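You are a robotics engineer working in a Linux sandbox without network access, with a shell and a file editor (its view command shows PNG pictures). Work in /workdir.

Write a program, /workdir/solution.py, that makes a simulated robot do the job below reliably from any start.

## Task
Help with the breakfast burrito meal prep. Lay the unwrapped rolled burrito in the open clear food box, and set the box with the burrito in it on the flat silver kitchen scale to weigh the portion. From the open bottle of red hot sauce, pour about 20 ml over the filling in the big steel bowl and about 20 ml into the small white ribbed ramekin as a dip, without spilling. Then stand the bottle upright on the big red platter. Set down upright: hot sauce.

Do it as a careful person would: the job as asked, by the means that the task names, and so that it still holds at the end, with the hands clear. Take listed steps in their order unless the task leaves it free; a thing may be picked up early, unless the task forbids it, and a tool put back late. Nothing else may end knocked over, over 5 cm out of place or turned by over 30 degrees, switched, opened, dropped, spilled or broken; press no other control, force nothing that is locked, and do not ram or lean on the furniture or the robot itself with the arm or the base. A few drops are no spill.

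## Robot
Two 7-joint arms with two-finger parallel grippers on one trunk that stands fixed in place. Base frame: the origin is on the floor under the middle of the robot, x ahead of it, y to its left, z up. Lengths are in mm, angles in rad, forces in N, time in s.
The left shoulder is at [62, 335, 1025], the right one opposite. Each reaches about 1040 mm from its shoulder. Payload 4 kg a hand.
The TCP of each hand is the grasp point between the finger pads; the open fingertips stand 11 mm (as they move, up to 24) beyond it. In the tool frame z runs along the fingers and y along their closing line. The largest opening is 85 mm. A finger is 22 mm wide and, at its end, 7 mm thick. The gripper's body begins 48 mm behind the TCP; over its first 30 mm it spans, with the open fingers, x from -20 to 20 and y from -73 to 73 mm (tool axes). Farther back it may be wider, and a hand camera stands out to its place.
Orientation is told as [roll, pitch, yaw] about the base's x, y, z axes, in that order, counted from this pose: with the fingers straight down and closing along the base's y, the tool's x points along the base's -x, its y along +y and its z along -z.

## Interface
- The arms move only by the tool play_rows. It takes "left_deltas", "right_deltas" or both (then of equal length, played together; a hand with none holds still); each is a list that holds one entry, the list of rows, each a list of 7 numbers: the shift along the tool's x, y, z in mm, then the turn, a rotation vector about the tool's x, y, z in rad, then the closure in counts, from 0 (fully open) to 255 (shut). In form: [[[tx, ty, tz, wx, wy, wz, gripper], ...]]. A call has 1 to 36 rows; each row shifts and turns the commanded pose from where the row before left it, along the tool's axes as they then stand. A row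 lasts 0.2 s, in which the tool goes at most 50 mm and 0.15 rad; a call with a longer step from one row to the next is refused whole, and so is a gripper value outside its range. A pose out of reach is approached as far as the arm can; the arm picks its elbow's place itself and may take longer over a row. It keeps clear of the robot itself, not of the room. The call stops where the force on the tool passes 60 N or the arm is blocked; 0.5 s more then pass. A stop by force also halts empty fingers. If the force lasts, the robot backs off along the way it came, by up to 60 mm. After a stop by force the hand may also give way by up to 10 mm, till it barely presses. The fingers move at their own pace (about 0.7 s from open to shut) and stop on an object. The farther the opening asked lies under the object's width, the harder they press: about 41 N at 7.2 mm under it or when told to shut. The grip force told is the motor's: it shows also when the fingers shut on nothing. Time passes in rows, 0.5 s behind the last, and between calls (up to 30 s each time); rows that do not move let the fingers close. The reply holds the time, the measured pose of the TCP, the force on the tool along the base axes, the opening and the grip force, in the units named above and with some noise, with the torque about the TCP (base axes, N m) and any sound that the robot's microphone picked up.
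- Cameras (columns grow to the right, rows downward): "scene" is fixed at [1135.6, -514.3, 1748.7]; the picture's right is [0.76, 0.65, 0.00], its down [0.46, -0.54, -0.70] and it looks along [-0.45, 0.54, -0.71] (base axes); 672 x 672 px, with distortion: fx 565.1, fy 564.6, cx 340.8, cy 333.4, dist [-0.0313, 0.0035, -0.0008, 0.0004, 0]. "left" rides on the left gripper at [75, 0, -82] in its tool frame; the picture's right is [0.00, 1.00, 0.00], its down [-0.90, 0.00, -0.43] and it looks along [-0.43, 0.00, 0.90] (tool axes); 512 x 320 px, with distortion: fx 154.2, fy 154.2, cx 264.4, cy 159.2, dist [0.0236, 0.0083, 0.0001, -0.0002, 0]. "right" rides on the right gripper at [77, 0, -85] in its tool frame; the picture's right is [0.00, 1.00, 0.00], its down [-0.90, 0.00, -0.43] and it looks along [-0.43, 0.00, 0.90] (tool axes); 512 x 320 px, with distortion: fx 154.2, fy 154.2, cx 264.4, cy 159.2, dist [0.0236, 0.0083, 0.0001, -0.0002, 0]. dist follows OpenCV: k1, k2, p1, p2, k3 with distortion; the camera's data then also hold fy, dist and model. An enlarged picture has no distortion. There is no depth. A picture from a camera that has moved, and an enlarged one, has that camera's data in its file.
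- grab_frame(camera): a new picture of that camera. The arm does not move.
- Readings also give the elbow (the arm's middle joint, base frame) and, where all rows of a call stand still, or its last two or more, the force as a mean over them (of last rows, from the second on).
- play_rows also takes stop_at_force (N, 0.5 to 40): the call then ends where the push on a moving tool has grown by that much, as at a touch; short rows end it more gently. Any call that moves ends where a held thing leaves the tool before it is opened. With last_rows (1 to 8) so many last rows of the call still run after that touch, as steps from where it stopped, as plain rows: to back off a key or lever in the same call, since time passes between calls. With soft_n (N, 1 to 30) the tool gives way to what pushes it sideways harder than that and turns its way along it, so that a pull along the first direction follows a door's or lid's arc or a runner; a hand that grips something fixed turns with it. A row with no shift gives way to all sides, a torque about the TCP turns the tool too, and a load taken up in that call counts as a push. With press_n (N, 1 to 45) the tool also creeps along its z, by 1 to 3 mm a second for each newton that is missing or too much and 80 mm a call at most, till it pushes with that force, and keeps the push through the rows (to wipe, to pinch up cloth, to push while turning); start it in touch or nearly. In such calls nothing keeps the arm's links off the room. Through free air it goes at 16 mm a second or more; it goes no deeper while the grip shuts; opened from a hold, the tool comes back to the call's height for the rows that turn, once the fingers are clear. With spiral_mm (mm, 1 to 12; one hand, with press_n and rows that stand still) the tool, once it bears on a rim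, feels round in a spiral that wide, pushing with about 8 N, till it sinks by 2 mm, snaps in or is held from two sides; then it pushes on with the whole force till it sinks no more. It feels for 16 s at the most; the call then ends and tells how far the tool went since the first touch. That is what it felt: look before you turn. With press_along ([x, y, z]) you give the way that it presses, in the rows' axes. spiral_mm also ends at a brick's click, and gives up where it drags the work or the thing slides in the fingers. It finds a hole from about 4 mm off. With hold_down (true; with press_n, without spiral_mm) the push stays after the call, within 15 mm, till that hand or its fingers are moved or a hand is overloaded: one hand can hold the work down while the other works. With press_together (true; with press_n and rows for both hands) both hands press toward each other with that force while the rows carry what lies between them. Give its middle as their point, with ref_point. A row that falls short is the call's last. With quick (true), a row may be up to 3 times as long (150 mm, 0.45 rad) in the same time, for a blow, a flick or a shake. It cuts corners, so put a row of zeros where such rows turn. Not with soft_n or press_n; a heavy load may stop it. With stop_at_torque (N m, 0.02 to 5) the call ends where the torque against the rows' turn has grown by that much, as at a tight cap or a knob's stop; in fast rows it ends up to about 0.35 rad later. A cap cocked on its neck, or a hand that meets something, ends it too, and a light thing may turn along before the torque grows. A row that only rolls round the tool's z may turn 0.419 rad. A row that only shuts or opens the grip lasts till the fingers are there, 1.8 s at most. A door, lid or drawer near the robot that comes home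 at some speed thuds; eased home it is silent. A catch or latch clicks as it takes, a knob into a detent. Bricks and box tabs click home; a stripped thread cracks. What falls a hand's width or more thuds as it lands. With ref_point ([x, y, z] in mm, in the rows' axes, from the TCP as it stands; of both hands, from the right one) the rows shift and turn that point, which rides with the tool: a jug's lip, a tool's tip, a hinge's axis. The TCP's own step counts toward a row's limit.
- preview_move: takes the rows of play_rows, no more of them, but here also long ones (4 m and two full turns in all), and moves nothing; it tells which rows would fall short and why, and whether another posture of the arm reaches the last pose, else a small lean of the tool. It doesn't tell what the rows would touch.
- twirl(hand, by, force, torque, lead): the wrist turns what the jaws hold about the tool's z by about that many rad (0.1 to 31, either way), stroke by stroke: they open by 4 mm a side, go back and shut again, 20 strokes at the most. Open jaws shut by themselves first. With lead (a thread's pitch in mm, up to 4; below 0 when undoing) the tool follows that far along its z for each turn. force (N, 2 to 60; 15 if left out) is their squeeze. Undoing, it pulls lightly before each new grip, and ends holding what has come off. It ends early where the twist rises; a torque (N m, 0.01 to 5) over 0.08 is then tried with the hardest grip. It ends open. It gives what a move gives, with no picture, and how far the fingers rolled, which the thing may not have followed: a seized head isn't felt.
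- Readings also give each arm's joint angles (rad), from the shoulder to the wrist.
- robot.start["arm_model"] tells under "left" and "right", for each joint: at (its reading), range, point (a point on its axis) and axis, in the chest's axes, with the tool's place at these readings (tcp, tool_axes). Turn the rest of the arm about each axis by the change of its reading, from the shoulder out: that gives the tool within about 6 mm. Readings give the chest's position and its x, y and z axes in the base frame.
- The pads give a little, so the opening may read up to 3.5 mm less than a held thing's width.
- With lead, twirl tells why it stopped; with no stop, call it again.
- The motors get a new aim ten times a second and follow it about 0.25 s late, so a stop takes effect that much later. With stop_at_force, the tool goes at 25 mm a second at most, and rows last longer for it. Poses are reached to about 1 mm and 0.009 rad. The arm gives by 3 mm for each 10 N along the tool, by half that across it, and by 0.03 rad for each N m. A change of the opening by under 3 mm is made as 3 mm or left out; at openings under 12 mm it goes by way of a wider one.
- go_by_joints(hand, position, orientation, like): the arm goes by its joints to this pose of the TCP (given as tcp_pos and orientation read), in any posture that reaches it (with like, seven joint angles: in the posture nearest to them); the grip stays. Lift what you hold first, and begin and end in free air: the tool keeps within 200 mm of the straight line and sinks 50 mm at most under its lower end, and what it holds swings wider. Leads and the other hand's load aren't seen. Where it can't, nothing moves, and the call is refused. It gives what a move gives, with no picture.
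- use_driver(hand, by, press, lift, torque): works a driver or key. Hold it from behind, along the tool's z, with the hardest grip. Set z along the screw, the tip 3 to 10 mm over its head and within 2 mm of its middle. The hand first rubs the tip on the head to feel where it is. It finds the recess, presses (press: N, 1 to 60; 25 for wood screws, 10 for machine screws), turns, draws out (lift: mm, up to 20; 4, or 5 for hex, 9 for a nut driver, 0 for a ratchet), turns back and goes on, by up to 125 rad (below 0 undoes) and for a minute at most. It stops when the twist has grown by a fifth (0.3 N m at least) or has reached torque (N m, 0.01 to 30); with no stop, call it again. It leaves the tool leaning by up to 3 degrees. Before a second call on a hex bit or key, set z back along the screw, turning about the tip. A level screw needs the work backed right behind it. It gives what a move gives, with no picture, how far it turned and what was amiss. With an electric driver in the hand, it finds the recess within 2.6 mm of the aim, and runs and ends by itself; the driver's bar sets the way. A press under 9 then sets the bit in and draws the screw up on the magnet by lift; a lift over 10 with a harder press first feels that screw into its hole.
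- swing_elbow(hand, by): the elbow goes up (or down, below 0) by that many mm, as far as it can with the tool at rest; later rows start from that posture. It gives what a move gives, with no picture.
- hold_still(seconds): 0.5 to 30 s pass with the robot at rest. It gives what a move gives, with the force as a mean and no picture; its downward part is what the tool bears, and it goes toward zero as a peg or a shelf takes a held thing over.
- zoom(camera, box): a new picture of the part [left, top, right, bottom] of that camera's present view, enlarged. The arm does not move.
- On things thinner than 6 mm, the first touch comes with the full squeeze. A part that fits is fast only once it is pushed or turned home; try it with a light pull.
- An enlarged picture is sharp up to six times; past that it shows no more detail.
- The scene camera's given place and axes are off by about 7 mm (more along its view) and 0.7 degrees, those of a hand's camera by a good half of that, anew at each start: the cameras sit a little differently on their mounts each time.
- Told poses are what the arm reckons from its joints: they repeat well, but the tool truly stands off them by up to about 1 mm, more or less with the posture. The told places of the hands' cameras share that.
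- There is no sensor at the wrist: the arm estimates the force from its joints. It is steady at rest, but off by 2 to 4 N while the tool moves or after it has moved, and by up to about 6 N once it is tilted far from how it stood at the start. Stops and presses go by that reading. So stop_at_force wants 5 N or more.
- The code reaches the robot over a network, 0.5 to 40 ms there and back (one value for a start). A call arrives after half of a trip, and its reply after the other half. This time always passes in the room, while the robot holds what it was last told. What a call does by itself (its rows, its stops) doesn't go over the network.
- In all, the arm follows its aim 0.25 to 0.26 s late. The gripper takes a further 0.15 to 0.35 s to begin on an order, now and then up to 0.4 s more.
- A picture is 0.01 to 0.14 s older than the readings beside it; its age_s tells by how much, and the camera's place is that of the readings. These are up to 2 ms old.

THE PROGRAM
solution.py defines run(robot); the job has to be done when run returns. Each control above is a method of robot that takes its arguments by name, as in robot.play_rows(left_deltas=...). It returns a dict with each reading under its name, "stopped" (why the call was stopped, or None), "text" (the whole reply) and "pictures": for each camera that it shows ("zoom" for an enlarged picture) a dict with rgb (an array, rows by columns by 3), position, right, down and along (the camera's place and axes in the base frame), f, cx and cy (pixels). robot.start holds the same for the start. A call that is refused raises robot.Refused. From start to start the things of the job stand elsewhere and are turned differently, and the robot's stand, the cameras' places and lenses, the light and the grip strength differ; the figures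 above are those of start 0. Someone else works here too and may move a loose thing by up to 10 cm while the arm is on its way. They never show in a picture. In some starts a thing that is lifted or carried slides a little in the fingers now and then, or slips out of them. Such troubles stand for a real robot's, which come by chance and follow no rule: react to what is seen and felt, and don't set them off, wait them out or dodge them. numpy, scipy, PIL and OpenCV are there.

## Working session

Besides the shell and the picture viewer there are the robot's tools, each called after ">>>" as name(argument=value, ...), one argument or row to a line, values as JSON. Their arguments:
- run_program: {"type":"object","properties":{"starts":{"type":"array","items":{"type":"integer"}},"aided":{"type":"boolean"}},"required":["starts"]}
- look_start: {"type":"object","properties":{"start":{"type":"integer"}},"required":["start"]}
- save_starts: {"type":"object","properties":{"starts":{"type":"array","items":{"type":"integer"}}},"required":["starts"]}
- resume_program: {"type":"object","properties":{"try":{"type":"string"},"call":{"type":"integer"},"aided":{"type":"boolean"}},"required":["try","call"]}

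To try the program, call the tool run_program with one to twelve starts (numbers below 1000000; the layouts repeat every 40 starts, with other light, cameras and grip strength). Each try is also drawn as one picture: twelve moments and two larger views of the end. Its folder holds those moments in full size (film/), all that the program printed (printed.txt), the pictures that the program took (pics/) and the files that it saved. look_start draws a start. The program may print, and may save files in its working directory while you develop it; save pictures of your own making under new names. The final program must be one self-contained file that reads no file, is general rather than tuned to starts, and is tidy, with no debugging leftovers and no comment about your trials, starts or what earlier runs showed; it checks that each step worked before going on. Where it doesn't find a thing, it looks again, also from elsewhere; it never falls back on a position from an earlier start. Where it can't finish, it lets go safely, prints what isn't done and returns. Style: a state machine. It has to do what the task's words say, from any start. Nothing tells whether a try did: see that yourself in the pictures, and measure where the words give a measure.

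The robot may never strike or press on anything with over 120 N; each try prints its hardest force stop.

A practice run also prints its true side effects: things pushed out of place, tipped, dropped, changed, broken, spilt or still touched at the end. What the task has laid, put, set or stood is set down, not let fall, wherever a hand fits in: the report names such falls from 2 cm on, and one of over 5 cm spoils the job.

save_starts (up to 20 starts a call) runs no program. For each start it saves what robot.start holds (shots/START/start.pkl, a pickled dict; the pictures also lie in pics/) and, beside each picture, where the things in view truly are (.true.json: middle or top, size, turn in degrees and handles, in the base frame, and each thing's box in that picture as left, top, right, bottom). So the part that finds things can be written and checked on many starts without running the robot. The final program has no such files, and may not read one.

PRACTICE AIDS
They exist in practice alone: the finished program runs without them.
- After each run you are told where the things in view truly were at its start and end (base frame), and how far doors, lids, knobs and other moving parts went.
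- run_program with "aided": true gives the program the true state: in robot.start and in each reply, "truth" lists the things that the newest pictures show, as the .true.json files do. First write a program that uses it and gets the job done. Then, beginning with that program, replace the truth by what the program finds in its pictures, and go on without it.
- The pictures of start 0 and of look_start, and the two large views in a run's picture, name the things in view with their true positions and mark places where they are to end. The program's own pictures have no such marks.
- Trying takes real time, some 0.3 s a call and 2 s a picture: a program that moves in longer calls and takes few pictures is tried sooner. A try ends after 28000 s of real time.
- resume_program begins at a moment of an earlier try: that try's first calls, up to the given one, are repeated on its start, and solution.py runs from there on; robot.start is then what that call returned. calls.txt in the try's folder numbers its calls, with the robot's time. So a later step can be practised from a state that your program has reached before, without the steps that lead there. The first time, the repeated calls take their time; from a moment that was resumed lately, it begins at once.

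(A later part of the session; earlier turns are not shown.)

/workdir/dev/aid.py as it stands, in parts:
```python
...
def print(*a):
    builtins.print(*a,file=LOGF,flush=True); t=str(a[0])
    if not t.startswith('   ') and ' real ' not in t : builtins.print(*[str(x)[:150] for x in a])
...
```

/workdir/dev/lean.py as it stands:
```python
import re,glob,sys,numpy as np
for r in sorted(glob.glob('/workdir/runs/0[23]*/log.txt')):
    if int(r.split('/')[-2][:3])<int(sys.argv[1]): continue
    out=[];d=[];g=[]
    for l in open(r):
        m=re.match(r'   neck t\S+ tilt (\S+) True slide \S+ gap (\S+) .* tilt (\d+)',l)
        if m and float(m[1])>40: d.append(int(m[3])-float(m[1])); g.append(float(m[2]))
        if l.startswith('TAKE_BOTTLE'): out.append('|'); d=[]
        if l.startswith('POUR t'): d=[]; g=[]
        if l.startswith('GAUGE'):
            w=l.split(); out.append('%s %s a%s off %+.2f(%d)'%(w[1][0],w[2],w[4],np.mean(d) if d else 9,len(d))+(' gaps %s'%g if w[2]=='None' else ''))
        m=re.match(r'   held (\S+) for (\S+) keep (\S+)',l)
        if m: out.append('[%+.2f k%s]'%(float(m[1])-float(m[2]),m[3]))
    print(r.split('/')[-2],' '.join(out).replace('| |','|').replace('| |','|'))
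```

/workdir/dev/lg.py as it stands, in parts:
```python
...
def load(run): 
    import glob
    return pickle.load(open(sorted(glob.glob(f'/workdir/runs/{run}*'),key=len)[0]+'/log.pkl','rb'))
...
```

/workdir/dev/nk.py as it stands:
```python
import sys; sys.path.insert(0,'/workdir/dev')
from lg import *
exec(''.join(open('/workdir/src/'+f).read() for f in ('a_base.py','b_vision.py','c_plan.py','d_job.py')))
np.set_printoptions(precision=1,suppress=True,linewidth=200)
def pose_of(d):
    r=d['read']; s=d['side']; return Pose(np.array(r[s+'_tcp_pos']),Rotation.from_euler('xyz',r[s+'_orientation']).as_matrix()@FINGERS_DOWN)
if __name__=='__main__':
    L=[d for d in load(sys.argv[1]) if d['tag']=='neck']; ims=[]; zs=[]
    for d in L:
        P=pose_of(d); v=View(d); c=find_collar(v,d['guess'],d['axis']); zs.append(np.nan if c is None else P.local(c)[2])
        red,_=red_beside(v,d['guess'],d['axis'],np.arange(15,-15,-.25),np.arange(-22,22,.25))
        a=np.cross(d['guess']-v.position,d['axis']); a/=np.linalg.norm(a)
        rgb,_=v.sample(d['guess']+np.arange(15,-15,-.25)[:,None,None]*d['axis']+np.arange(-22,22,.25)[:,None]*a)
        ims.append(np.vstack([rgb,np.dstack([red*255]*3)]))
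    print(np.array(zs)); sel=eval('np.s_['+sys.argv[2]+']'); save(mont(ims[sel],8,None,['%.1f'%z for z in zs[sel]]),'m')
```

```bash
cd /workdir/dev; python - <<'E'
import pickle,glob,numpy as np
np.set_printoptions(precision=2,suppress=True,linewidth=200)
for run in ('034','035'):
  for r in sorted(glob.glob('/workdir/runs/%s_*/log.pkl'%run)):
    L=pickle.load(open(r,'rb'))
    best={}
    for d in L:
        if d['tag'] in('held','neck'):
            s=d['side']; rd=d['read']; e=np.array(rd[s+'_elbow']); 
            k='held' if d['tag']=='held' else 'neck'
            if k not in best or e[2]<best[k][0][2]: best[k]=(e,np.array(rd[s+'_joint angles']),np.array(rd[s+'_tcp_pos']),s)
    for k,v in best.items():
        if k=='neck': print(r.split('/')[-2],k,v[3],v[0].round(),v[1],v[2].round())
E
```

```text
034_start0 neck right [ 473. -279. 1091.] [ 0.15  1.43 -1.33  0.66  0.15  0.52 -0.47] [ 784.  232. 1013.]
034_start11 neck left [ 395.  109. 1153.] [ 0.61  1.25  1.29  1.28 -2.23  0.25  2.66] [ 931.  386. 1014.]
034_start13 neck left [  50.  -28. 1246.] [ 1.63  1.    1.45  2.18 -2.87  0.54  1.91] [ 608.   52. 1036.]
034_start16 neck left [ 371.   71. 1140.] [ 0.72  1.28  1.23  0.54  2.5  -0.4  -2.05] [ 975.   -6. 1081.]
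034_start18 neck left [ 441.  462. 1146.] [-0.31  1.29 -1.18  1.11 -0.85 -0.13  0.33] [ 927.   98. 1010.]
034_start19 neck left [ 324.   91. 1249.] [ 0.75  1.    0.41  0.9  -2.   -0.64  3.07] [ 888.   30. 1083.]
034_start27 neck left [ 394.  506. 1211.] [-0.47  1.12 -0.83  1.2  -1.13  0.39  0.44] [ 877.  187. 1011.]
034_start31 neck left [ 417.  235. 1227.] [ 0.27  1.07  0.07  0.83 -1.66 -0.8   3.02] [ 952.  336. 1053.]
034_start32 neck left [ 331.   45. 1174.] [ 0.83  1.19  1.06  0.72 -0.46  0.26  1.1 ] [ 936.  -54. 1083.]
034_start36 neck left [ 446.  437. 1155.] [-0.25  1.27 -1.07  1.02 -0.95 -0.04  0.33] [ 943.   90. 1010.]
034_start37 neck right [ 424. -194. 1187.] [ 0.38  1.18 -0.65  0.88 -0.43 -0.18 -0.68] [ 832.  241. 1015.]
034_start6 neck left [ 471.  382. 1098.] [-0.1   1.41 -1.18  0.53 -0.04  0.59 -0.37] [ 937.   18. 1010.]
035_start0 neck right [ 478. -277. 1019.] [ 0.15  1.6  -1.61  0.9   0.07 -0.08 -0.07] [ 804.  254. 1034.]
035_start1 neck left [379.  63. 961.] [ 0.73  1.71  1.82  1.56 -3.05  0.84  2.77] [ 902.  276. 1031.]
035_start14 neck left [480. 335. 996.] [ 0.02  1.62  1.71  1.78 -3.06  1.    2.91] [ 645.  856. 1033.]
035_start16 neck left [ 326.    4. 1023.] [ 0.92  1.56  1.61  1.23 -0.19  0.17  0.21] [ 900.  242. 1029.]
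035_start2000 neck right [ 478. -281. 1031.] [ 0.14  1.57 -1.53  0.92  0.39 -0.09 -0.42] [ 801.  252. 1029.]
035_start2002 neck right [ 149.   81. 1004.] [ 1.39  1.61  1.99  2.12 -0.72  0.78 -0.62] [ 468. -402. 1034.]
035_start22 neck left [362.  40. 975.] [ 0.8   1.67  1.8   1.28 -2.67  0.3   2.48] [ 942.  244. 1031.]
035_start25 neck left [370.  56. 950.] [ 0.76  1.74  1.89  1.48 -3.02  0.79  2.68] [ 916.  221. 1034.]
035_start27 neck left [427. 128. 982.] [ 0.53  1.66  1.8   1.38 -3.02  0.74  2.77] [ 944.  390. 1037.]
035_start37 neck left [334.  23. 935.] [ 0.88  1.77  1.92  1.55 -2.69  0.5   2.47] [ 880.  260. 1039.]
035_start39 neck right [ 394. -558. 1142.] [-0.58  1.3  -1.1   1.36  0.06 -0.74 -0.59] [ 936. -381. 1032.]
035_start4 neck right [ 481. -319. 1019.] [ 0.06  1.6  -1.61  0.88  0.06 -0.07 -0.05] [ 868.  170. 1032.]
```

```bash
cd /workdir/dev; python - <<'E'
import pickle,glob,numpy as np
np.set_printoptions(precision=2,suppress=True,linewidth=200)
out=[]
for r in sorted(glob.glob('/workdir/runs/0[23]*/log.pkl')):
    n=r.split('/')[-2]
    if not 22<=int(n[:3])<=34: continue
    try: L=pickle.load(open(r,'rb'))
    except Exception: continue
    zs=[(d['read'][d['side']+'_elbow'][2],d['tag'],d.get('name'),d['load']) for d in L if 'read' in d]
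    if zs: out.append((min(zs,key=lambda a:a[0]),n))
out.sort(key=lambda a:a[0][0])
print(len(out))
for o in out[:14]: print(o)
E
ls /workdir/runs | cut -c1-3 | uniq -c | tail -16; df -h /workdir | tail -1; nproc
```

```text
75
((1019.0, 'held', None, 'bottle'), '027_start2025')
((1022.1, 'held', None, 'bottle'), '028_start2065')
((1072.9, 'held', None, 'bottle'), '028_start2047')
((1073.1, 'held', None, 'bottle'), '028_start2041')
((1074.1, 'held', None, 'bottle'), '027_start2009')
((1076.8, 'held', None, 'bottle'), '027_start2017')
((1078.1, 'held', None, 'bottle'), '024_start1')
((1080.9, 'held', None, 'bottle'), '028_start2049')
((1085.0, 'held', None, 'bottle'), '028_start2057')
((1090.0, 'held', None, 'bottle'), '024_start0')
((1091.0, 'neck', None, 'bottle'), '034_start0')
((1091.8, 'held', None, 'bottle'), '025_start2')
((1097.0, 'held', None, 'bottle'), '023_start39')
((1097.9, 'neck', None, 'bottle'), '034_start6')
      6 020
      6 021
     12 022
     12 023
      6 024
     12 025
     12 026
      8 027
      8 028
     12 029
      1 030
      1 031
      1 032
      5 033
     12 034
     12 035
/dev/vda        252G  8.9G   73G  11% /
2
```

```bash
cd /workdir/dev; python - <<'E'
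import pickle,glob,numpy as np
np.set_printoptions(precision=2,suppress=True,linewidth=200)
for n in ['027_start2025','028_start2065','028_start2047','027_start2009','035_start1']:
    L=pickle.load(open('/workdir/runs/%s/log.pkl'%n,'rb')); print(n)
    k=0
    for d in L:
        if d['tag'] in('held','neck'):
            s=d['side']; rd=d['read']; t=d['truth'].get('hot sauce bottle',{}).get('tilt')
            print('  ',d['tag'],s,'t%.0f'%rd['time'],t,np.array(rd[s+'_elbow']).round(),np.array(rd[s+'_joint angles']),np.array(rd[s+'_tcp_pos']).round()); k+=1
            if k>23: break
E
grep -h GAUGE /workdir/runs/027_start2025/log.txt /workdir/runs/028_start2065/log.txt /workdir/runs/028_start2047/log.txt /workdir/runs/027_start2009/log.txt; python - <<'E'
import pickle
s=pickle.load(open('/workdir/shots/0/start.pkl','rb'))
for j in s['arm_model']['left']['joints'] if 'joints' in s['arm_model']['left'] else s['arm_model']['left'].items(): print(j)
E
```

```text
027_start2025
   neck left t89 0 [ 314.  109. 1277.] [ 0.73  0.93  0.    1.28  0.02 -0.38 -0.01] [ 720. -265. 1010.]
   neck left t96 5 [ 212.  417. 1407.] [-0.49  0.43  0.08  2.25  1.18 -1.12 -0.46] [ 598.  360. 1046.]
   neck left t138 0 [ 320.  107. 1269.] [ 0.73  0.95 -0.01  1.23 -0.01 -0.34  0.02] [ 728. -272. 1010.]
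   neck left t145 3 [ 210.  421. 1407.] [-0.52  0.43  0.04  2.23  1.19 -1.11 -0.46] [ 601.  361. 1048.]
   neck left t201 0 [ 239.  413. 1396.] [-0.41  0.49  0.18  2.26 -2.    1.19  2.73] [ 602.  360. 1028.]
   neck left t208 45 [ 312.  144. 1306.] [ 0.66  0.83  0.36  1.02 -2.27 -0.33  2.73] [ 886.   31. 1119.]
   neck left t211 72 [ 316.  108. 1274.] [ 0.73  0.93  0.42  0.94 -2.13 -0.52  2.96] [ 886.   31. 1098.]
   neck left t213 76 [ 317.  102. 1268.] [ 0.74  0.95  0.43  0.93 -2.11 -0.55  2.98] [ 886.   31. 1093.]
   neck left t214 80 [ 318.   96. 1261.] [ 0.75  0.97  0.43  0.93 -2.08 -0.57  3.01] [ 886.   32. 1090.]
   neck left t215 82 [ 318.   93. 1258.] [ 0.76  0.98  0.44  0.93 -2.06 -0.58  3.02] [ 886.   31. 1088.]
   neck left t216 84 [ 318.   91. 1255.] [ 0.76  0.98  0.45  0.92 -2.05 -0.59  3.03] [ 886.   31. 1086.]
   neck left t216 85 [ 319.   89. 1253.] [ 0.77  0.99  0.45  0.92 -2.04 -0.6   3.05] [ 886.   31. 1085.]
   neck left t217 87 [ 319.   87. 1251.] [ 0.77  1.    0.45  0.92 -2.03 -0.6   3.05] [ 886.   32. 1083.]
   neck left t218 87 [ 319.   87. 1250.] [ 0.77  1.    0.45  0.92 -2.03 -0.61  3.06] [ 886.   32. 1082.]
   neck left t218 88 [ 320.   86. 1249.] [ 0.77  1.    0.45  0.92 -2.02 -0.61  3.07] [ 886.   31. 1082.]
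   neck left t219 89 [ 322.   89. 1249.] [ 0.76  1.    0.42  0.91 -1.99 -0.63  3.06] [ 886.   32. 1082.]
   neck left t220 89 [ 322.   89. 1249.] [ 0.76  1.    0.42  0.91 -1.99 -0.63  3.06] [ 886.   32. 1081.]
   neck left t224 46 [ 315.  153. 1308.] [ 0.62  0.83  0.28  1.02 -2.15 -0.36  2.65] [ 885.   31. 1118.]
   held left t239 93 [ 343.  117. 1252.] [ 0.66  1.    0.14  0.89 -1.72 -0.78  3.06] [ 886.   31. 1085.]
   neck left t246 90 [ 344.  122. 1255.] [ 0.65  0.99  0.11  0.9  -1.71 -0.77  3.01] [ 886.   31. 1081.]
   neck left t257 45 [ 377.  204. 1271.] [ 0.4   0.93  0.81  1.25 -2.08  0.71  2.5 ] [ 921.  228. 1050.]
   neck left t262 91 [ 371.   55. 1094.] [ 0.75  1.39  1.54  1.41 -2.58  0.75  2.93] [ 920.  228. 1012.]
   neck left t262 91 [ 373.   54. 1084.] [ 0.75  1.42  1.58  1.41 -2.59  0.76  2.91] [ 922.  229. 1011.]
   neck left t263 92 [ 373.   53. 1074.] [ 0.75  1.44  1.62  1.4  -2.58  0.78  2.87] [ 922.  228. 1012.]
028_start2065
   neck left t88 0 [ 317.  106. 1272.] [ 0.73  0.95 -0.16  1.25 -0.69 -0.48  0.69] [ 720. -262. 1010.]
   neck left t95 0 [ 164.  495. 1398.] [-0.98  0.49 -0.56  2.23  1.16 -0.84 -0.33] [ 596.  360. 1048.]
   neck left t151 0 [ 224.  440. 1397.] [-0.56  0.49 -0.03  2.25 -1.99  1.11  2.77] [ 601.  357. 1029.]
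   neck left t159 45 [ 311.  144. 1307.] [ 0.65  0.83  0.37  1.02 -2.31 -0.33  2.75] [ 887.   33. 1121.]
   neck left t162 72 [ 314.  103. 1272.] [ 0.74  0.94  0.45  0.94 -2.16 -0.52  2.96] [ 886.   33. 1097.]
   neck left t163 73 [ 316.  103. 1270.] [ 0.74  0.94  0.44  0.94 -2.15 -0.53  2.98] [ 886.   33. 1095.]
   neck left t164 75 [ 315.   99. 1267.] [ 0.75  0.95  0.45  0.94 -2.14 -0.54  2.98] [ 886.   32. 1094.]
   neck left t164 76 [ 315.   96. 1265.] [ 0.76  0.96  0.46  0.94 -2.13 -0.54  2.98] [ 886.   32. 1093.]
   neck left t165 78 [ 316.   96. 1263.] [ 0.76  0.96  0.46  0.93 -2.12 -0.56  3.  ] [ 886.   33. 1091.]
   neck left t166 79 [ 316.   93. 1260.] [ 0.76  0.97  0.47  0.93 -2.11 -0.56  3.  ] [ 886.   33. 1089.]
   neck left t167 81 [ 317.   92. 1258.] [ 0.76  0.98  0.46  0.92 -2.1  -0.58  3.03] [ 886.   33. 1088.]
   neck left t167 83 [ 317.   90. 1256.] [ 0.77  0.98  0.47  0.92 -2.09 -0.58  3.04] [ 885.   33. 1087.]
   neck left t168 84 [ 316.   87. 1254.] [ 0.78  0.99  0.48  0.92 -2.08 -0.58  3.03] [ 886.   33. 1086.]
   neck left t169 85 [ 318.   86. 1251.] [ 0.77  1.    0.47  0.92 -2.07 -0.6   3.06] [ 886.   33. 1084.]
   neck left t170 87 [ 317.   84. 1249.] [ 0.78  1.    0.48  0.92 -2.06 -0.6   3.05] [ 886.   32. 1083.]
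   neck left t170 87 [ 318.   84. 1248.] [ 0.78  1.    0.48  0.91 -2.06 -0.6   3.06] [ 886.   32. 1083.]
   neck left t171 87 [ 317.   83. 1248.] [ 0.78  1.    0.48  0.92 -2.06 -0.61  3.06] [ 885.   32. 1082.]
   neck left t172 88 [ 318.   83. 1247.] [ 0.78  1.01  0.48  0.91 -2.06 -0.61  3.07] [ 886.   32. 1082.]
   neck left t172 88 [ 321.   86. 1248.] [ 0.77  1.    0.44  0.91 -2.02 -0.63  3.07] [ 886.   32. 1081.]
   neck left t176 45 [ 312.  147. 1308.] [ 0.65  0.83  0.34  1.03 -2.22 -0.33  2.68] [ 885.   33. 1119.]
   held left t192 92 [ 330.   98. 1249.] [ 0.72  1.    0.31  0.89 -1.88 -0.7   3.07] [ 886.   33. 1084.]
   neck left t199 88 [ 331.  105. 1255.] [ 0.71  0.99  0.28  0.91 -1.85 -0.69  3.  ] [ 886.   33. 1081.]
   neck left t210 45 [ 372.  248. 1295.] [ 0.28  0.87  0.53  1.26 -2.01  0.56  2.63] [ 920.  231. 1048.]
   neck left t214 90 [ 370.   61. 1119.] [ 0.74  1.33  1.44  1.41 -2.6   0.71  3.04] [ 920.  230. 1009.]
028_start2047
   neck left t88 0 [ 296.  115. 1299.] [ 0.76  0.86  0.    1.43 -0.01 -0.45  0.01] [ 682. -255. 1010.]
   neck left t94 0 [ 211.  408. 1410.] [-0.45  0.41  0.13  2.25  1.19 -1.13 -0.48] [ 597.  359. 1050.]
   neck left t152 0 [ 221.  441. 1397.] [-0.58  0.48 -0.04  2.26 -1.99  1.11  2.77] [ 598.  358. 1028.]
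   neck left t160 45 [ 311.  142. 1306.] [ 0.66  0.83  0.37  1.01 -2.31 -0.34  2.76] [ 885.   29. 1118.]
   neck left t164 72 [ 315.  105. 1273.] [ 0.74  0.94  0.44  0.94 -2.18 -0.52  2.99] [ 886.   30. 1097.]
   neck left t164 74 [ 315.  102. 1270.] [ 0.74  0.94  0.45  0.94 -2.16 -0.52  2.99] [ 887.   30. 1095.]
   neck left t165 75 [ 316.  100. 1267.] [ 0.75  0.95  0.45  0.93 -2.15 -0.53  3.  ] [ 887.   30. 1093.]
   neck left t166 77 [ 317.   99. 1265.] [ 0.75  0.96  0.45  0.93 -2.14 -0.55  3.02] [ 887.   30. 1092.]
   neck left t167 79 [ 316.   95. 1263.] [ 0.76  0.96  0.46  0.93 -2.13 -0.55  3.02] [ 886.   30. 1090.]
   neck left t168 80 [ 317.   94. 1260.] [ 0.76  0.97  0.46  0.92 -2.12 -0.56  3.04] [ 886.   30. 1089.]
   neck left t168 82 [ 318.   92. 1258.] [ 0.76  0.98  0.46  0.92 -2.11 -0.57  3.05] [ 887.   30. 1088.]
   neck left t169 83 [ 317.   88. 1255.] [ 0.77  0.99  0.47  0.92 -2.09 -0.58  3.05] [ 886.   30. 1086.]
   neck left t170 85 [ 318.   87. 1253.] [ 0.77  0.99  0.47  0.92 -2.09 -0.58  3.06] [ 887.   31. 1085.]
   neck left t171 86 [ 318.   87. 1251.] [ 0.77  0.99  0.47  0.91 -2.08 -0.59  3.08] [ 886.   31. 1084.]
   neck left t172 87 [ 320.   89. 1251.] [ 0.76  1.    0.45  0.91 -2.05 -0.61  3.07] [ 887.   31. 1083.]
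   neck left t172 87 [ 320.   88. 1250.] [ 0.77  1.    0.45  0.91 -2.05 -0.61  3.08] [ 887.   30. 1082.]
   neck left t173 88 [ 322.   90. 1250.] [ 0.76  1.    0.43  0.9  -2.03 -0.62  3.08] [ 887.   30. 1082.]
   neck left t174 88 [ 323.   92. 1251.] [ 0.75  1.    0.41  0.91 -2.   -0.63  3.07] [ 886.   31. 1081.]
   neck left t175 89 [ 322.   89. 1249.] [ 0.76  1.    0.42  0.91 -1.99 -0.63  3.05] [ 886.   30. 1081.]
   neck left t178 45 [ 318.  156. 1309.] [ 0.61  0.83  0.26  1.01 -2.15 -0.37  2.67] [ 886.   30. 1119.]
   held left t195 92 [ 339.  111. 1251.] [ 0.68  1.    0.19  0.89 -1.77 -0.75  3.06] [ 887.   30. 1084.]
   neck left t203 89 [ 340.  118. 1256.] [ 0.66  0.99  0.16  0.9  -1.76 -0.73  3.  ] [ 887.   30. 1080.]
   neck left t214 45 [ 333.  140. 1283.] [ 0.63  0.9   1.04  1.54 -2.3   0.53  2.52] [ 869.  292. 1049.]
   neck left t219 90 [ 335.   17. 1082.] [ 0.88  1.42  1.61  1.56 -2.38  0.52  2.65] [ 868.  292. 1010.]
027_start2009
   neck left t88 0 [ 278.  156. 1340.] [ 0.69  0.72 -0.02  1.76  0.01 -0.66  0.  ] [ 640. -174. 1010.]
   neck left t94 0 [ 219.  417. 1404.] [-0.47  0.44  0.22  2.23  1.19 -1.18 -0.5 ] [ 598.  410. 1046.]
   neck left t150 0 [ 215.  453. 1396.] [-0.64  0.49 -0.02  2.25 -2.    1.11  2.77] [ 599.  409. 1029.]
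   neck left t157 45 [ 330.  171. 1306.] [ 0.55  0.83  0.37  1.02 -2.28 -0.33  2.73] [ 914.  124. 1121.]
   neck left t161 72 [ 338.  135. 1273.] [ 0.63  0.93  0.44  0.95 -2.13 -0.51  2.94] [ 915.  126. 1097.]
   neck left t162 76 [ 341.  129. 1266.] [ 0.64  0.95  0.44  0.93 -2.11 -0.55  2.97] [ 914.  125. 1093.]
   neck left t163 79 [ 343.  126. 1260.] [ 0.64  0.97  0.44  0.92 -2.09 -0.57  3.01] [ 915.  125. 1090.]
   neck left t165 82 [ 343.  120. 1255.] [ 0.66  0.98  0.47  0.92 -2.11 -0.57  3.04] [ 916.  126. 1088.]
   neck left t165 84 [ 342.  117. 1253.] [ 0.67  0.99  0.48  0.92 -2.09 -0.59  3.05] [ 914.  124. 1086.]
   neck left t166 85 [ 343.  115. 1251.] [ 0.67  1.    0.48  0.91 -2.09 -0.59  3.06] [ 914.  125. 1084.]
   neck left t167 86 [ 343.  114. 1249.] [ 0.67  1.    0.48  0.91 -2.08 -0.6   3.07] [ 914.  125. 1084.]
   neck left t168 86 [ 343.  113. 1248.] [ 0.67  1.    0.49  0.91 -2.07 -0.6   3.06] [ 915.  125. 1084.]
   neck left t168 87 [ 343.  113. 1248.] [ 0.67  1.    0.48  0.91 -2.07 -0.6   3.07] [ 914.  125. 1083.]
   neck left t170 87 [ 343.  112. 1247.] [ 0.68  1.01  0.49  0.91 -2.07 -0.6   3.07] [ 914.  125. 1082.]
   neck left t173 45 [ 330.  173. 1307.] [ 0.55  0.83  0.36  1.03 -2.22 -0.33  2.67] [ 914.  125. 1119.]
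   held left t188 91 [ 351.  122. 1247.] [ 0.64  1.01  0.38  0.9  -1.92 -0.67  3.06] [ 914.  124. 1082.]
   neck left t195 87 [ 351.  131. 1254.] [ 0.62  0.99  0.33  0.92 -1.9  -0.66  3.01] [ 914.  125. 1082.]
   neck left t206 44 [ 351.  196. 1298.] [ 0.46  0.85  0.93  1.54 -2.36  0.47  2.65] [ 867.  397. 1049.]
   neck left t258 0 [ 230.  434. 1395.] [-0.52  0.49  0.12  2.24 -2.01  1.16  2.73] [ 605.  406. 1029.]
   neck left t264 45 [ 349.  197. 1300.] [ 0.46  0.84  0.92  1.54 -2.37  0.46  2.68] [ 868.  394. 1051.]
   neck left t268 89 [ 372.   54. 1089.] [ 0.75  1.4   1.59  1.55 -2.39  0.5   2.65] [ 869.  392. 1012.]
   neck left t269 89 [ 372.   54. 1088.] [ 0.75  1.41  1.59  1.55 -2.38  0.49  2.65] [ 869.  392. 1012.]
   neck left t269 90 [ 372.   53. 1083.] [ 0.76  1.42  1.6   1.55 -2.39  0.49  2.66] [ 868.  392. 1011.]
   neck left t270 90 [ 371.   53. 1084.] [ 0.76  1.41  1.6   1.55 -2.38  0.49  2.66] [ 869.  392. 1012.]
035_start1
   neck left t89 0 [ 288.  131. 1317.] [ 0.74  0.8  -0.01  1.58  0.01 -0.56 -0.  ] [ 660. -225. 1010.]
   neck left t95 0 [ 222.  410. 1405.] [-0.43  0.44  0.16  2.24  1.19 -1.16 -0.48] [ 600.  359. 1044.]
   neck left t152 0 [ 222.  440. 1397.] [-0.57  0.48 -0.04  2.26 -2.    1.11  2.78] [ 598.  358. 1027.]
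   neck left t160 45 [ 339.  111. 1251.] [ 0.69  0.99  0.76  0.96 -2.21 -0.04  2.38] [ 951.   72. 1132.]
   neck left t163 72 [ 330.   33. 1152.] [ 0.86  1.25  1.32  1.01 -2.22  0.1   2.32] [ 951.   71. 1111.]
   neck left t164 76 [ 330.   26. 1135.] [ 0.87  1.29  1.39  1.02 -2.23  0.12  2.33] [ 951.   71. 1107.]
   neck left t166 80 [ 330.   18. 1110.] [ 0.89  1.35  1.49  1.03 -2.27  0.14  2.33] [ 950.   71. 1104.]
   neck left t167 83 [ 330.   16. 1101.] [ 0.89  1.37  1.51  1.04 -2.33  0.14  2.42] [ 951.   71. 1101.]
   neck left t168 85 [ 330.   15. 1094.] [ 0.89  1.39  1.54  1.04 -2.33  0.14  2.42] [ 950.   71. 1099.]
   neck left t168 86 [ 331.   13. 1084.] [ 0.89  1.42  1.57  1.04 -2.36  0.15  2.42] [ 950.   71. 1098.]
   neck left t169 87 [ 331.   13. 1082.] [ 0.89  1.42  1.58  1.04 -2.35  0.15  2.42] [ 951.   72. 1097.]
   neck left t170 87 [ 331.   12. 1078.] [ 0.89  1.43  1.59  1.04 -2.36  0.15  2.42] [ 951.   72. 1097.]
   neck left t171 88 [ 331.   13. 1079.] [ 0.89  1.43  1.58  1.04 -2.35  0.15  2.43] [ 951.   71. 1096.]
   neck left t174 45 [ 339.  110. 1250.] [ 0.69  0.99  0.76  0.96 -2.12 -0.04  2.29] [ 951.   72. 1133.]
   held left t192 92 [ 333.   11. 1062.] [ 0.89  1.47  1.66  1.04 -2.34  0.17  2.41] [ 950.   71. 1099.]
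   neck left t199 88 [ 331.   12. 1077.] [ 0.89  1.43  1.6   1.04 -2.33  0.16  2.4 ] [ 950.   71. 1097.]
   neck left t210 45 [ 359.  149. 1260.] [ 0.57  0.96  0.98  1.5  -2.66  0.69  2.83] [ 902.  272. 1070.]
   neck left t214 87 [379.  58. 984.] [ 0.74  1.65  1.77  1.55 -3.03  0.84  2.81] [ 904.  273. 1036.]
   neck left t214 88 [379.  60. 970.] [ 0.73  1.69  1.81  1.56 -3.05  0.84  2.79] [ 903.  272. 1038.]
   neck left t272 0 [ 217.  442. 1399.] [-0.59  0.48 -0.03  2.28 -1.99  1.12  2.79] [ 591.  364. 1028.]
   neck left t310 0 [ 235.  415. 1398.] [-0.42  0.48  0.18  2.28 -2.    1.2   2.74] [ 596.  363. 1029.]
   neck left t316 45 [ 361.  149. 1257.] [ 0.56  0.97  0.99  1.49 -2.67  0.68  2.83] [ 905.  275. 1071.]
   neck left t320 87 [379.  60. 978.] [ 0.73  1.67  1.78  1.55 -3.04  0.84  2.8 ] [ 904.  273. 1035.]
   neck left t320 88 [379.  63. 961.] [ 0.73  1.71  1.83  1.55 -3.07  0.83  2.77] [ 904.  272. 1038.]
GAUGE bowl 59.5 aside -75 left
GAUGE ramekin 38.6 aside -75 left
GAUGE bowl 67.8 aside -75 left
GAUGE ramekin 45.3 aside -75 left
GAUGE bowl 64.9 aside -75 left
GAUGE ramekin 44.2 aside -75 left
GAUGE bowl 70.5 aside -75 left
GAUGE ramekin 51.2 aside -75 left
('at', [0.34418, 0.09669, -0.2536, 1.19031, 0.02635, 1.8572, 2.55342])
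('range', [[-3.05433, 3.05433], [-2.19911, 2.19911], [-3.05433, 3.05433], [0.03491, 2.53073], [-3.05433, 3.05433], [-2.04204, 2.04204], [-3.05433, 3.05433]])
('point', [[60.0, 330.0, -128.4], [61.8, 335.1, 0.0], [83.1, 334.2, 209.4], [98.6, 322.1, 418.9], [261.2, 205.7, 478.1], [345.6, 149.0, 508.0], [345.6, 149.0, 340.6]])
('axis', [[0.0, 0.0, -1.0], [0.3375, 0.9413, 0.0], [0.0909, -0.0326, 0.9953], [0.5617, 0.827, -0.0242], [0.7973, -0.5333, 0.2828], [0.5557, 0.8314, 0.0011], [0.0009, 0.0007, -1.0]])
('slides', [False, False, False, False, False, False, False])
('tcp', [345.8, 149.1, 198.5])
('tool_axes', [[-1.0, 0.0011, -0.0009], [0.0011, 1.0, 0.0007], [0.0009, 0.0007, -1.0]])
```

```bash
cd /workdir/dev; cat ev.py | head -50; python lean.py 27 | grep -v ^035 | cut -c1-200
```

```text
from nk import *
import common,glob,os,time
import cal
TN={'platter':'red platter','bowl':'steel mixing bowl','scale':'kitchen scale','ramekin':'ramekin','box':'food box','burrito':'rolled burrito','bottle':'hot sauce bottle'}
src=open('/workdir/dev/aid.py').read(); exec(src[src.index('def true_place'):src.index('def keep')])
def truth(d,n):
    global TRUTH
    TRUTH=d['truth']; return true_place('burrito' if n=='portion' else n)
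def runs(pat): return sorted(r for p in pat.split(',') for r in glob.glob('/workdir/runs/%s*'%p) if os.path.exists(r+'/log.pkl'))
def entries(pat):
    for r in runs(pat):
        s=int(r.split('start')[1]); L=pickle.load(open(r+'/log.pkl','rb')); sh={}
        if s<40 and r<'/workdir/runs/016':
            st,_=common.load(s); sh={h:cal.mount_error(View(st['pictures'][h]),pose_of({'read':st,'side':h}))[0] for h in SIDES}
        for d in L:
            d['start']=s; d['run']=os.path.basename(r)
            if d['tag']!='survey' and sh: d['position0']=d['position']; d['position']=np.array(d['position'])+pose_of(d).R@sh[d['side']]
            yield d
def view_of(d):
    v=View(d); v.hide_gripper(pose_of(d),d['read'][d['side']+'_width']); return v
if __name__=='__main__':
    E={}
    for d in entries(sys.argv[1]):
        if d['tag']!='sight' or d['name'] not in sys.argv[2].split(',') or d['load']: continue
        n=d['name']; t=truth(d,n); g=Place(at_height(t.p,d['guess'][0][2]),t.yaw); P=pose_of(d); o=[]
        for pos in ('position0','position'):
            sc,pl=fit(view_of({**d,'position':d[pos]}),n,g,25); e=pl.p-g.p; a=bearing(P.R[:,2]); o+=[*(e@about(UP,a))[:2]]
        if sc>.5: E.setdefault(n,[]).append(o+[sc])
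    for n,A in E.items(): A=np.array(A); print(n,len(A),'mean',A.mean(0),'sd',A.std(0),'max',np.abs(A).max(0))
027_start2000 | b 82.2 a75 off +1.05(12) [-0.18 k62.2] r 58.5 a-75 off +0.82(7) [-0.04 k40.2] |
027_start2002 | b 68.7 a75 off -0.12(13) [-0.14 k48.7] r 54.2 a75 off +1.11(4) [-0.29 k32.7] |
027_start2006 | b 66.4 a75 off +0.01(10) [-0.06 k46.4] | r 44.8 a75 off -0.17(6) [-0.17 k25.5] |
027_start2009 | b 70.5 a-75 off -0.15(11) [-0.17 k50.5] | r 51.2 a-75 off -0.17(5) [-0.03 k31.4] |
027_start2013 | b 60.0 a-75 off -0.14(12) [-0.15 k40.0] r 40.0 a75 off +0.07(6) [+0.05 k20.3] |
027_start2017 | b 62.6 a-75 off -0.12(13) [-0.15 k42.6] r 41.5 a-75 off -0.24(6) [-0.05 k22.2] |
027_start2022 | | |
027_start2025 | b 59.5 a-75 off -0.23(12) [-0.20 k39.5] r 38.6 a-75 off +0.22(7) [-0.15 k19.3] |
028_start2022 | b 77.7 a-75 off -0.18(15) [+0.04 k57.7] | r 60.1 a75 off +0.23(5) [-0.18 k39.2] |
028_start2041 | b 67.3 a-75 off +0.03(14) [+0.03 k47.3] r 45.4 a-75 off +0.18(6) [-0.09 k26.0] |
028_start2047 | b 64.9 a-75 off +0.10(16) [+0.03 k44.9] r 44.2 a-75 off -0.04(5) [+0.23 k24.4] |
028_start2049 | b 84.6 a-75 off +0.08(14) [-0.04 k64.6] r 63.7 a-75 off -0.04(6) [+0.31 k44.1] |
028_start2053 | b 82.3 a-75 off -0.12(12) [-0.11 k62.3] r 62.5 a75 off +0.00(6) [-0.07 k42.7] |
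028_start2057 | b 66.2 a-75 off +0.06(12) [-0.25 k46.2] r 47.9 a-75 off -0.06(5) [+0.26 k28.0] |
028_start2065 | b 67.8 a-75 off +0.02(16) [-0.09 k47.8] r 45.3 a-75 off -0.03(6) [+0.07 k26.4] |
028_start2080 | b 77.0 a75 off -0.03(12) [-0.11 k57.0] r 59.3 a-75 off +0.38(5) [-0.13 k38.9] |
033_start11 | b 76.7 a-75 off +0.23(12) | b 79.5 a75 off +0.90(12) [+0.35 k59.5] r None a-75 off -0.57(9) gaps [56.8, 26.5, 25.8, 26.0, 26.8, 25.8, 26.5, 26.0, 26.0] [+0.08 k36.4]
033_start20 | | b 73.2 a-75 off +0.20(12) [+0.14 k53.2] r 48.3 a-75 off -0.35(8) [-0.09 k29.6]
033_start28 | b 79.9 a-75 off -0.09(13) [-0.14 k59.9] r 59.1 a-75 off +0.29(7) | r 59.9 a-75 off +0.31(6) | r 60.1 a-75 off +0.33(6) [-0.08 k40.4]
033_start3 | b 58.9 a-75 off -0.08(13) [+0.01 k38.9] | r 43.6 a-75 off +0.23(4) [+0.00 k22.0]
033_start36 | b 74.8 a-75 off -0.02(19) [+0.12 k54.8] r None a-75 off -0.10(2) gaps [21.0, 10.0] [-0.14 k33.8]
034_start0 | b 67.2 a75 off +0.93(12) [-0.20 k47.2] r None a-75 off +0.17(7) gaps [58.5, 42.2, 42.0, 38.2, 35.8, 32.5, 24.2] r 48.7 a75 off +1.22(7) [+0.01 k28.7] |
034_start11 | b 76.6 a-75 off +0.23(13) [+0.02 k56.6] r None a-75 off -0.01(2) gaps [40.8, 25.8] r 52.6 a62 off +0.06(10) [+0.02 k33.9] |
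034_start13 | b 77.5 a-75 off -0.07(13) [-0.19 k57.5] r 57.6 a75 off -0.30(8) [+0.12 k38.1] |
034_start16 | b 65.8 a-75 off -0.44(12) [-0.06 k45.8] | [+0.01 k45.8] r None a-75 off -0.54(2) gaps [51.2, 21.8] r 39.9 a62 off -1.03(10) [+0.30 k21.4] |
034_start18 | | b 79.6 a-75 off -0.05(13) [+0.16 k59.6] r 57.2 a75 off +0.13(8) [-0.18 k37.5] |
034_start19 | b 62.0 a-75 off -0.16(17) [+0.39 k42.0] r 43.0 a75 off +0.12(7) [-0.05 k21.7] |
034_start27 | b 66.6 a-75 off +0.10(13) [-0.03 k46.6] r None a-75 off -1.28(2) gaps [51.5, 17.5] r 52.1 a75 off -0.54(10) [-0.08 k30.6] |
034_start31 | b 60.9 a-75 off +0.11(13) [+0.08 k40.9] r None a-75 off +0.46(2) gaps [39.8, 26.8] r 41.5 a-75 off +0.19(8) [+0.22 k21.1] |
034_start32 | b 69.1 a-75 off -0.17(13) [+0.01 k49.1] r None a-75 off -0.18(2) gaps [17.2, 10.0] r 50.4 a75 off +0.13(8) [-0.01 k30.0] |
034_start36 | b 74.2 a-75 off -0.11(15) [-0.05 k54.2] r None a75 off -0.09(8) gaps [47.2, 42.0, 34.5, 34.5, 34.5, 33.0, 31.2, 21.8] | r 55.3 a-75 off -0.02(8) [-0.08 k35.1] |
034_start37 | b 60.0 a75 off +0.08(14) [+0.02 k40.0] r 36.4 a-75 off -0.51(8) [-0.19 k17.6] |
034_start6 | b 74.1 a75 off +0.13(14) [-0.16 k54.1] | r 54.7 a75 off +0.10(8) [+0.40 k34.9] |
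```

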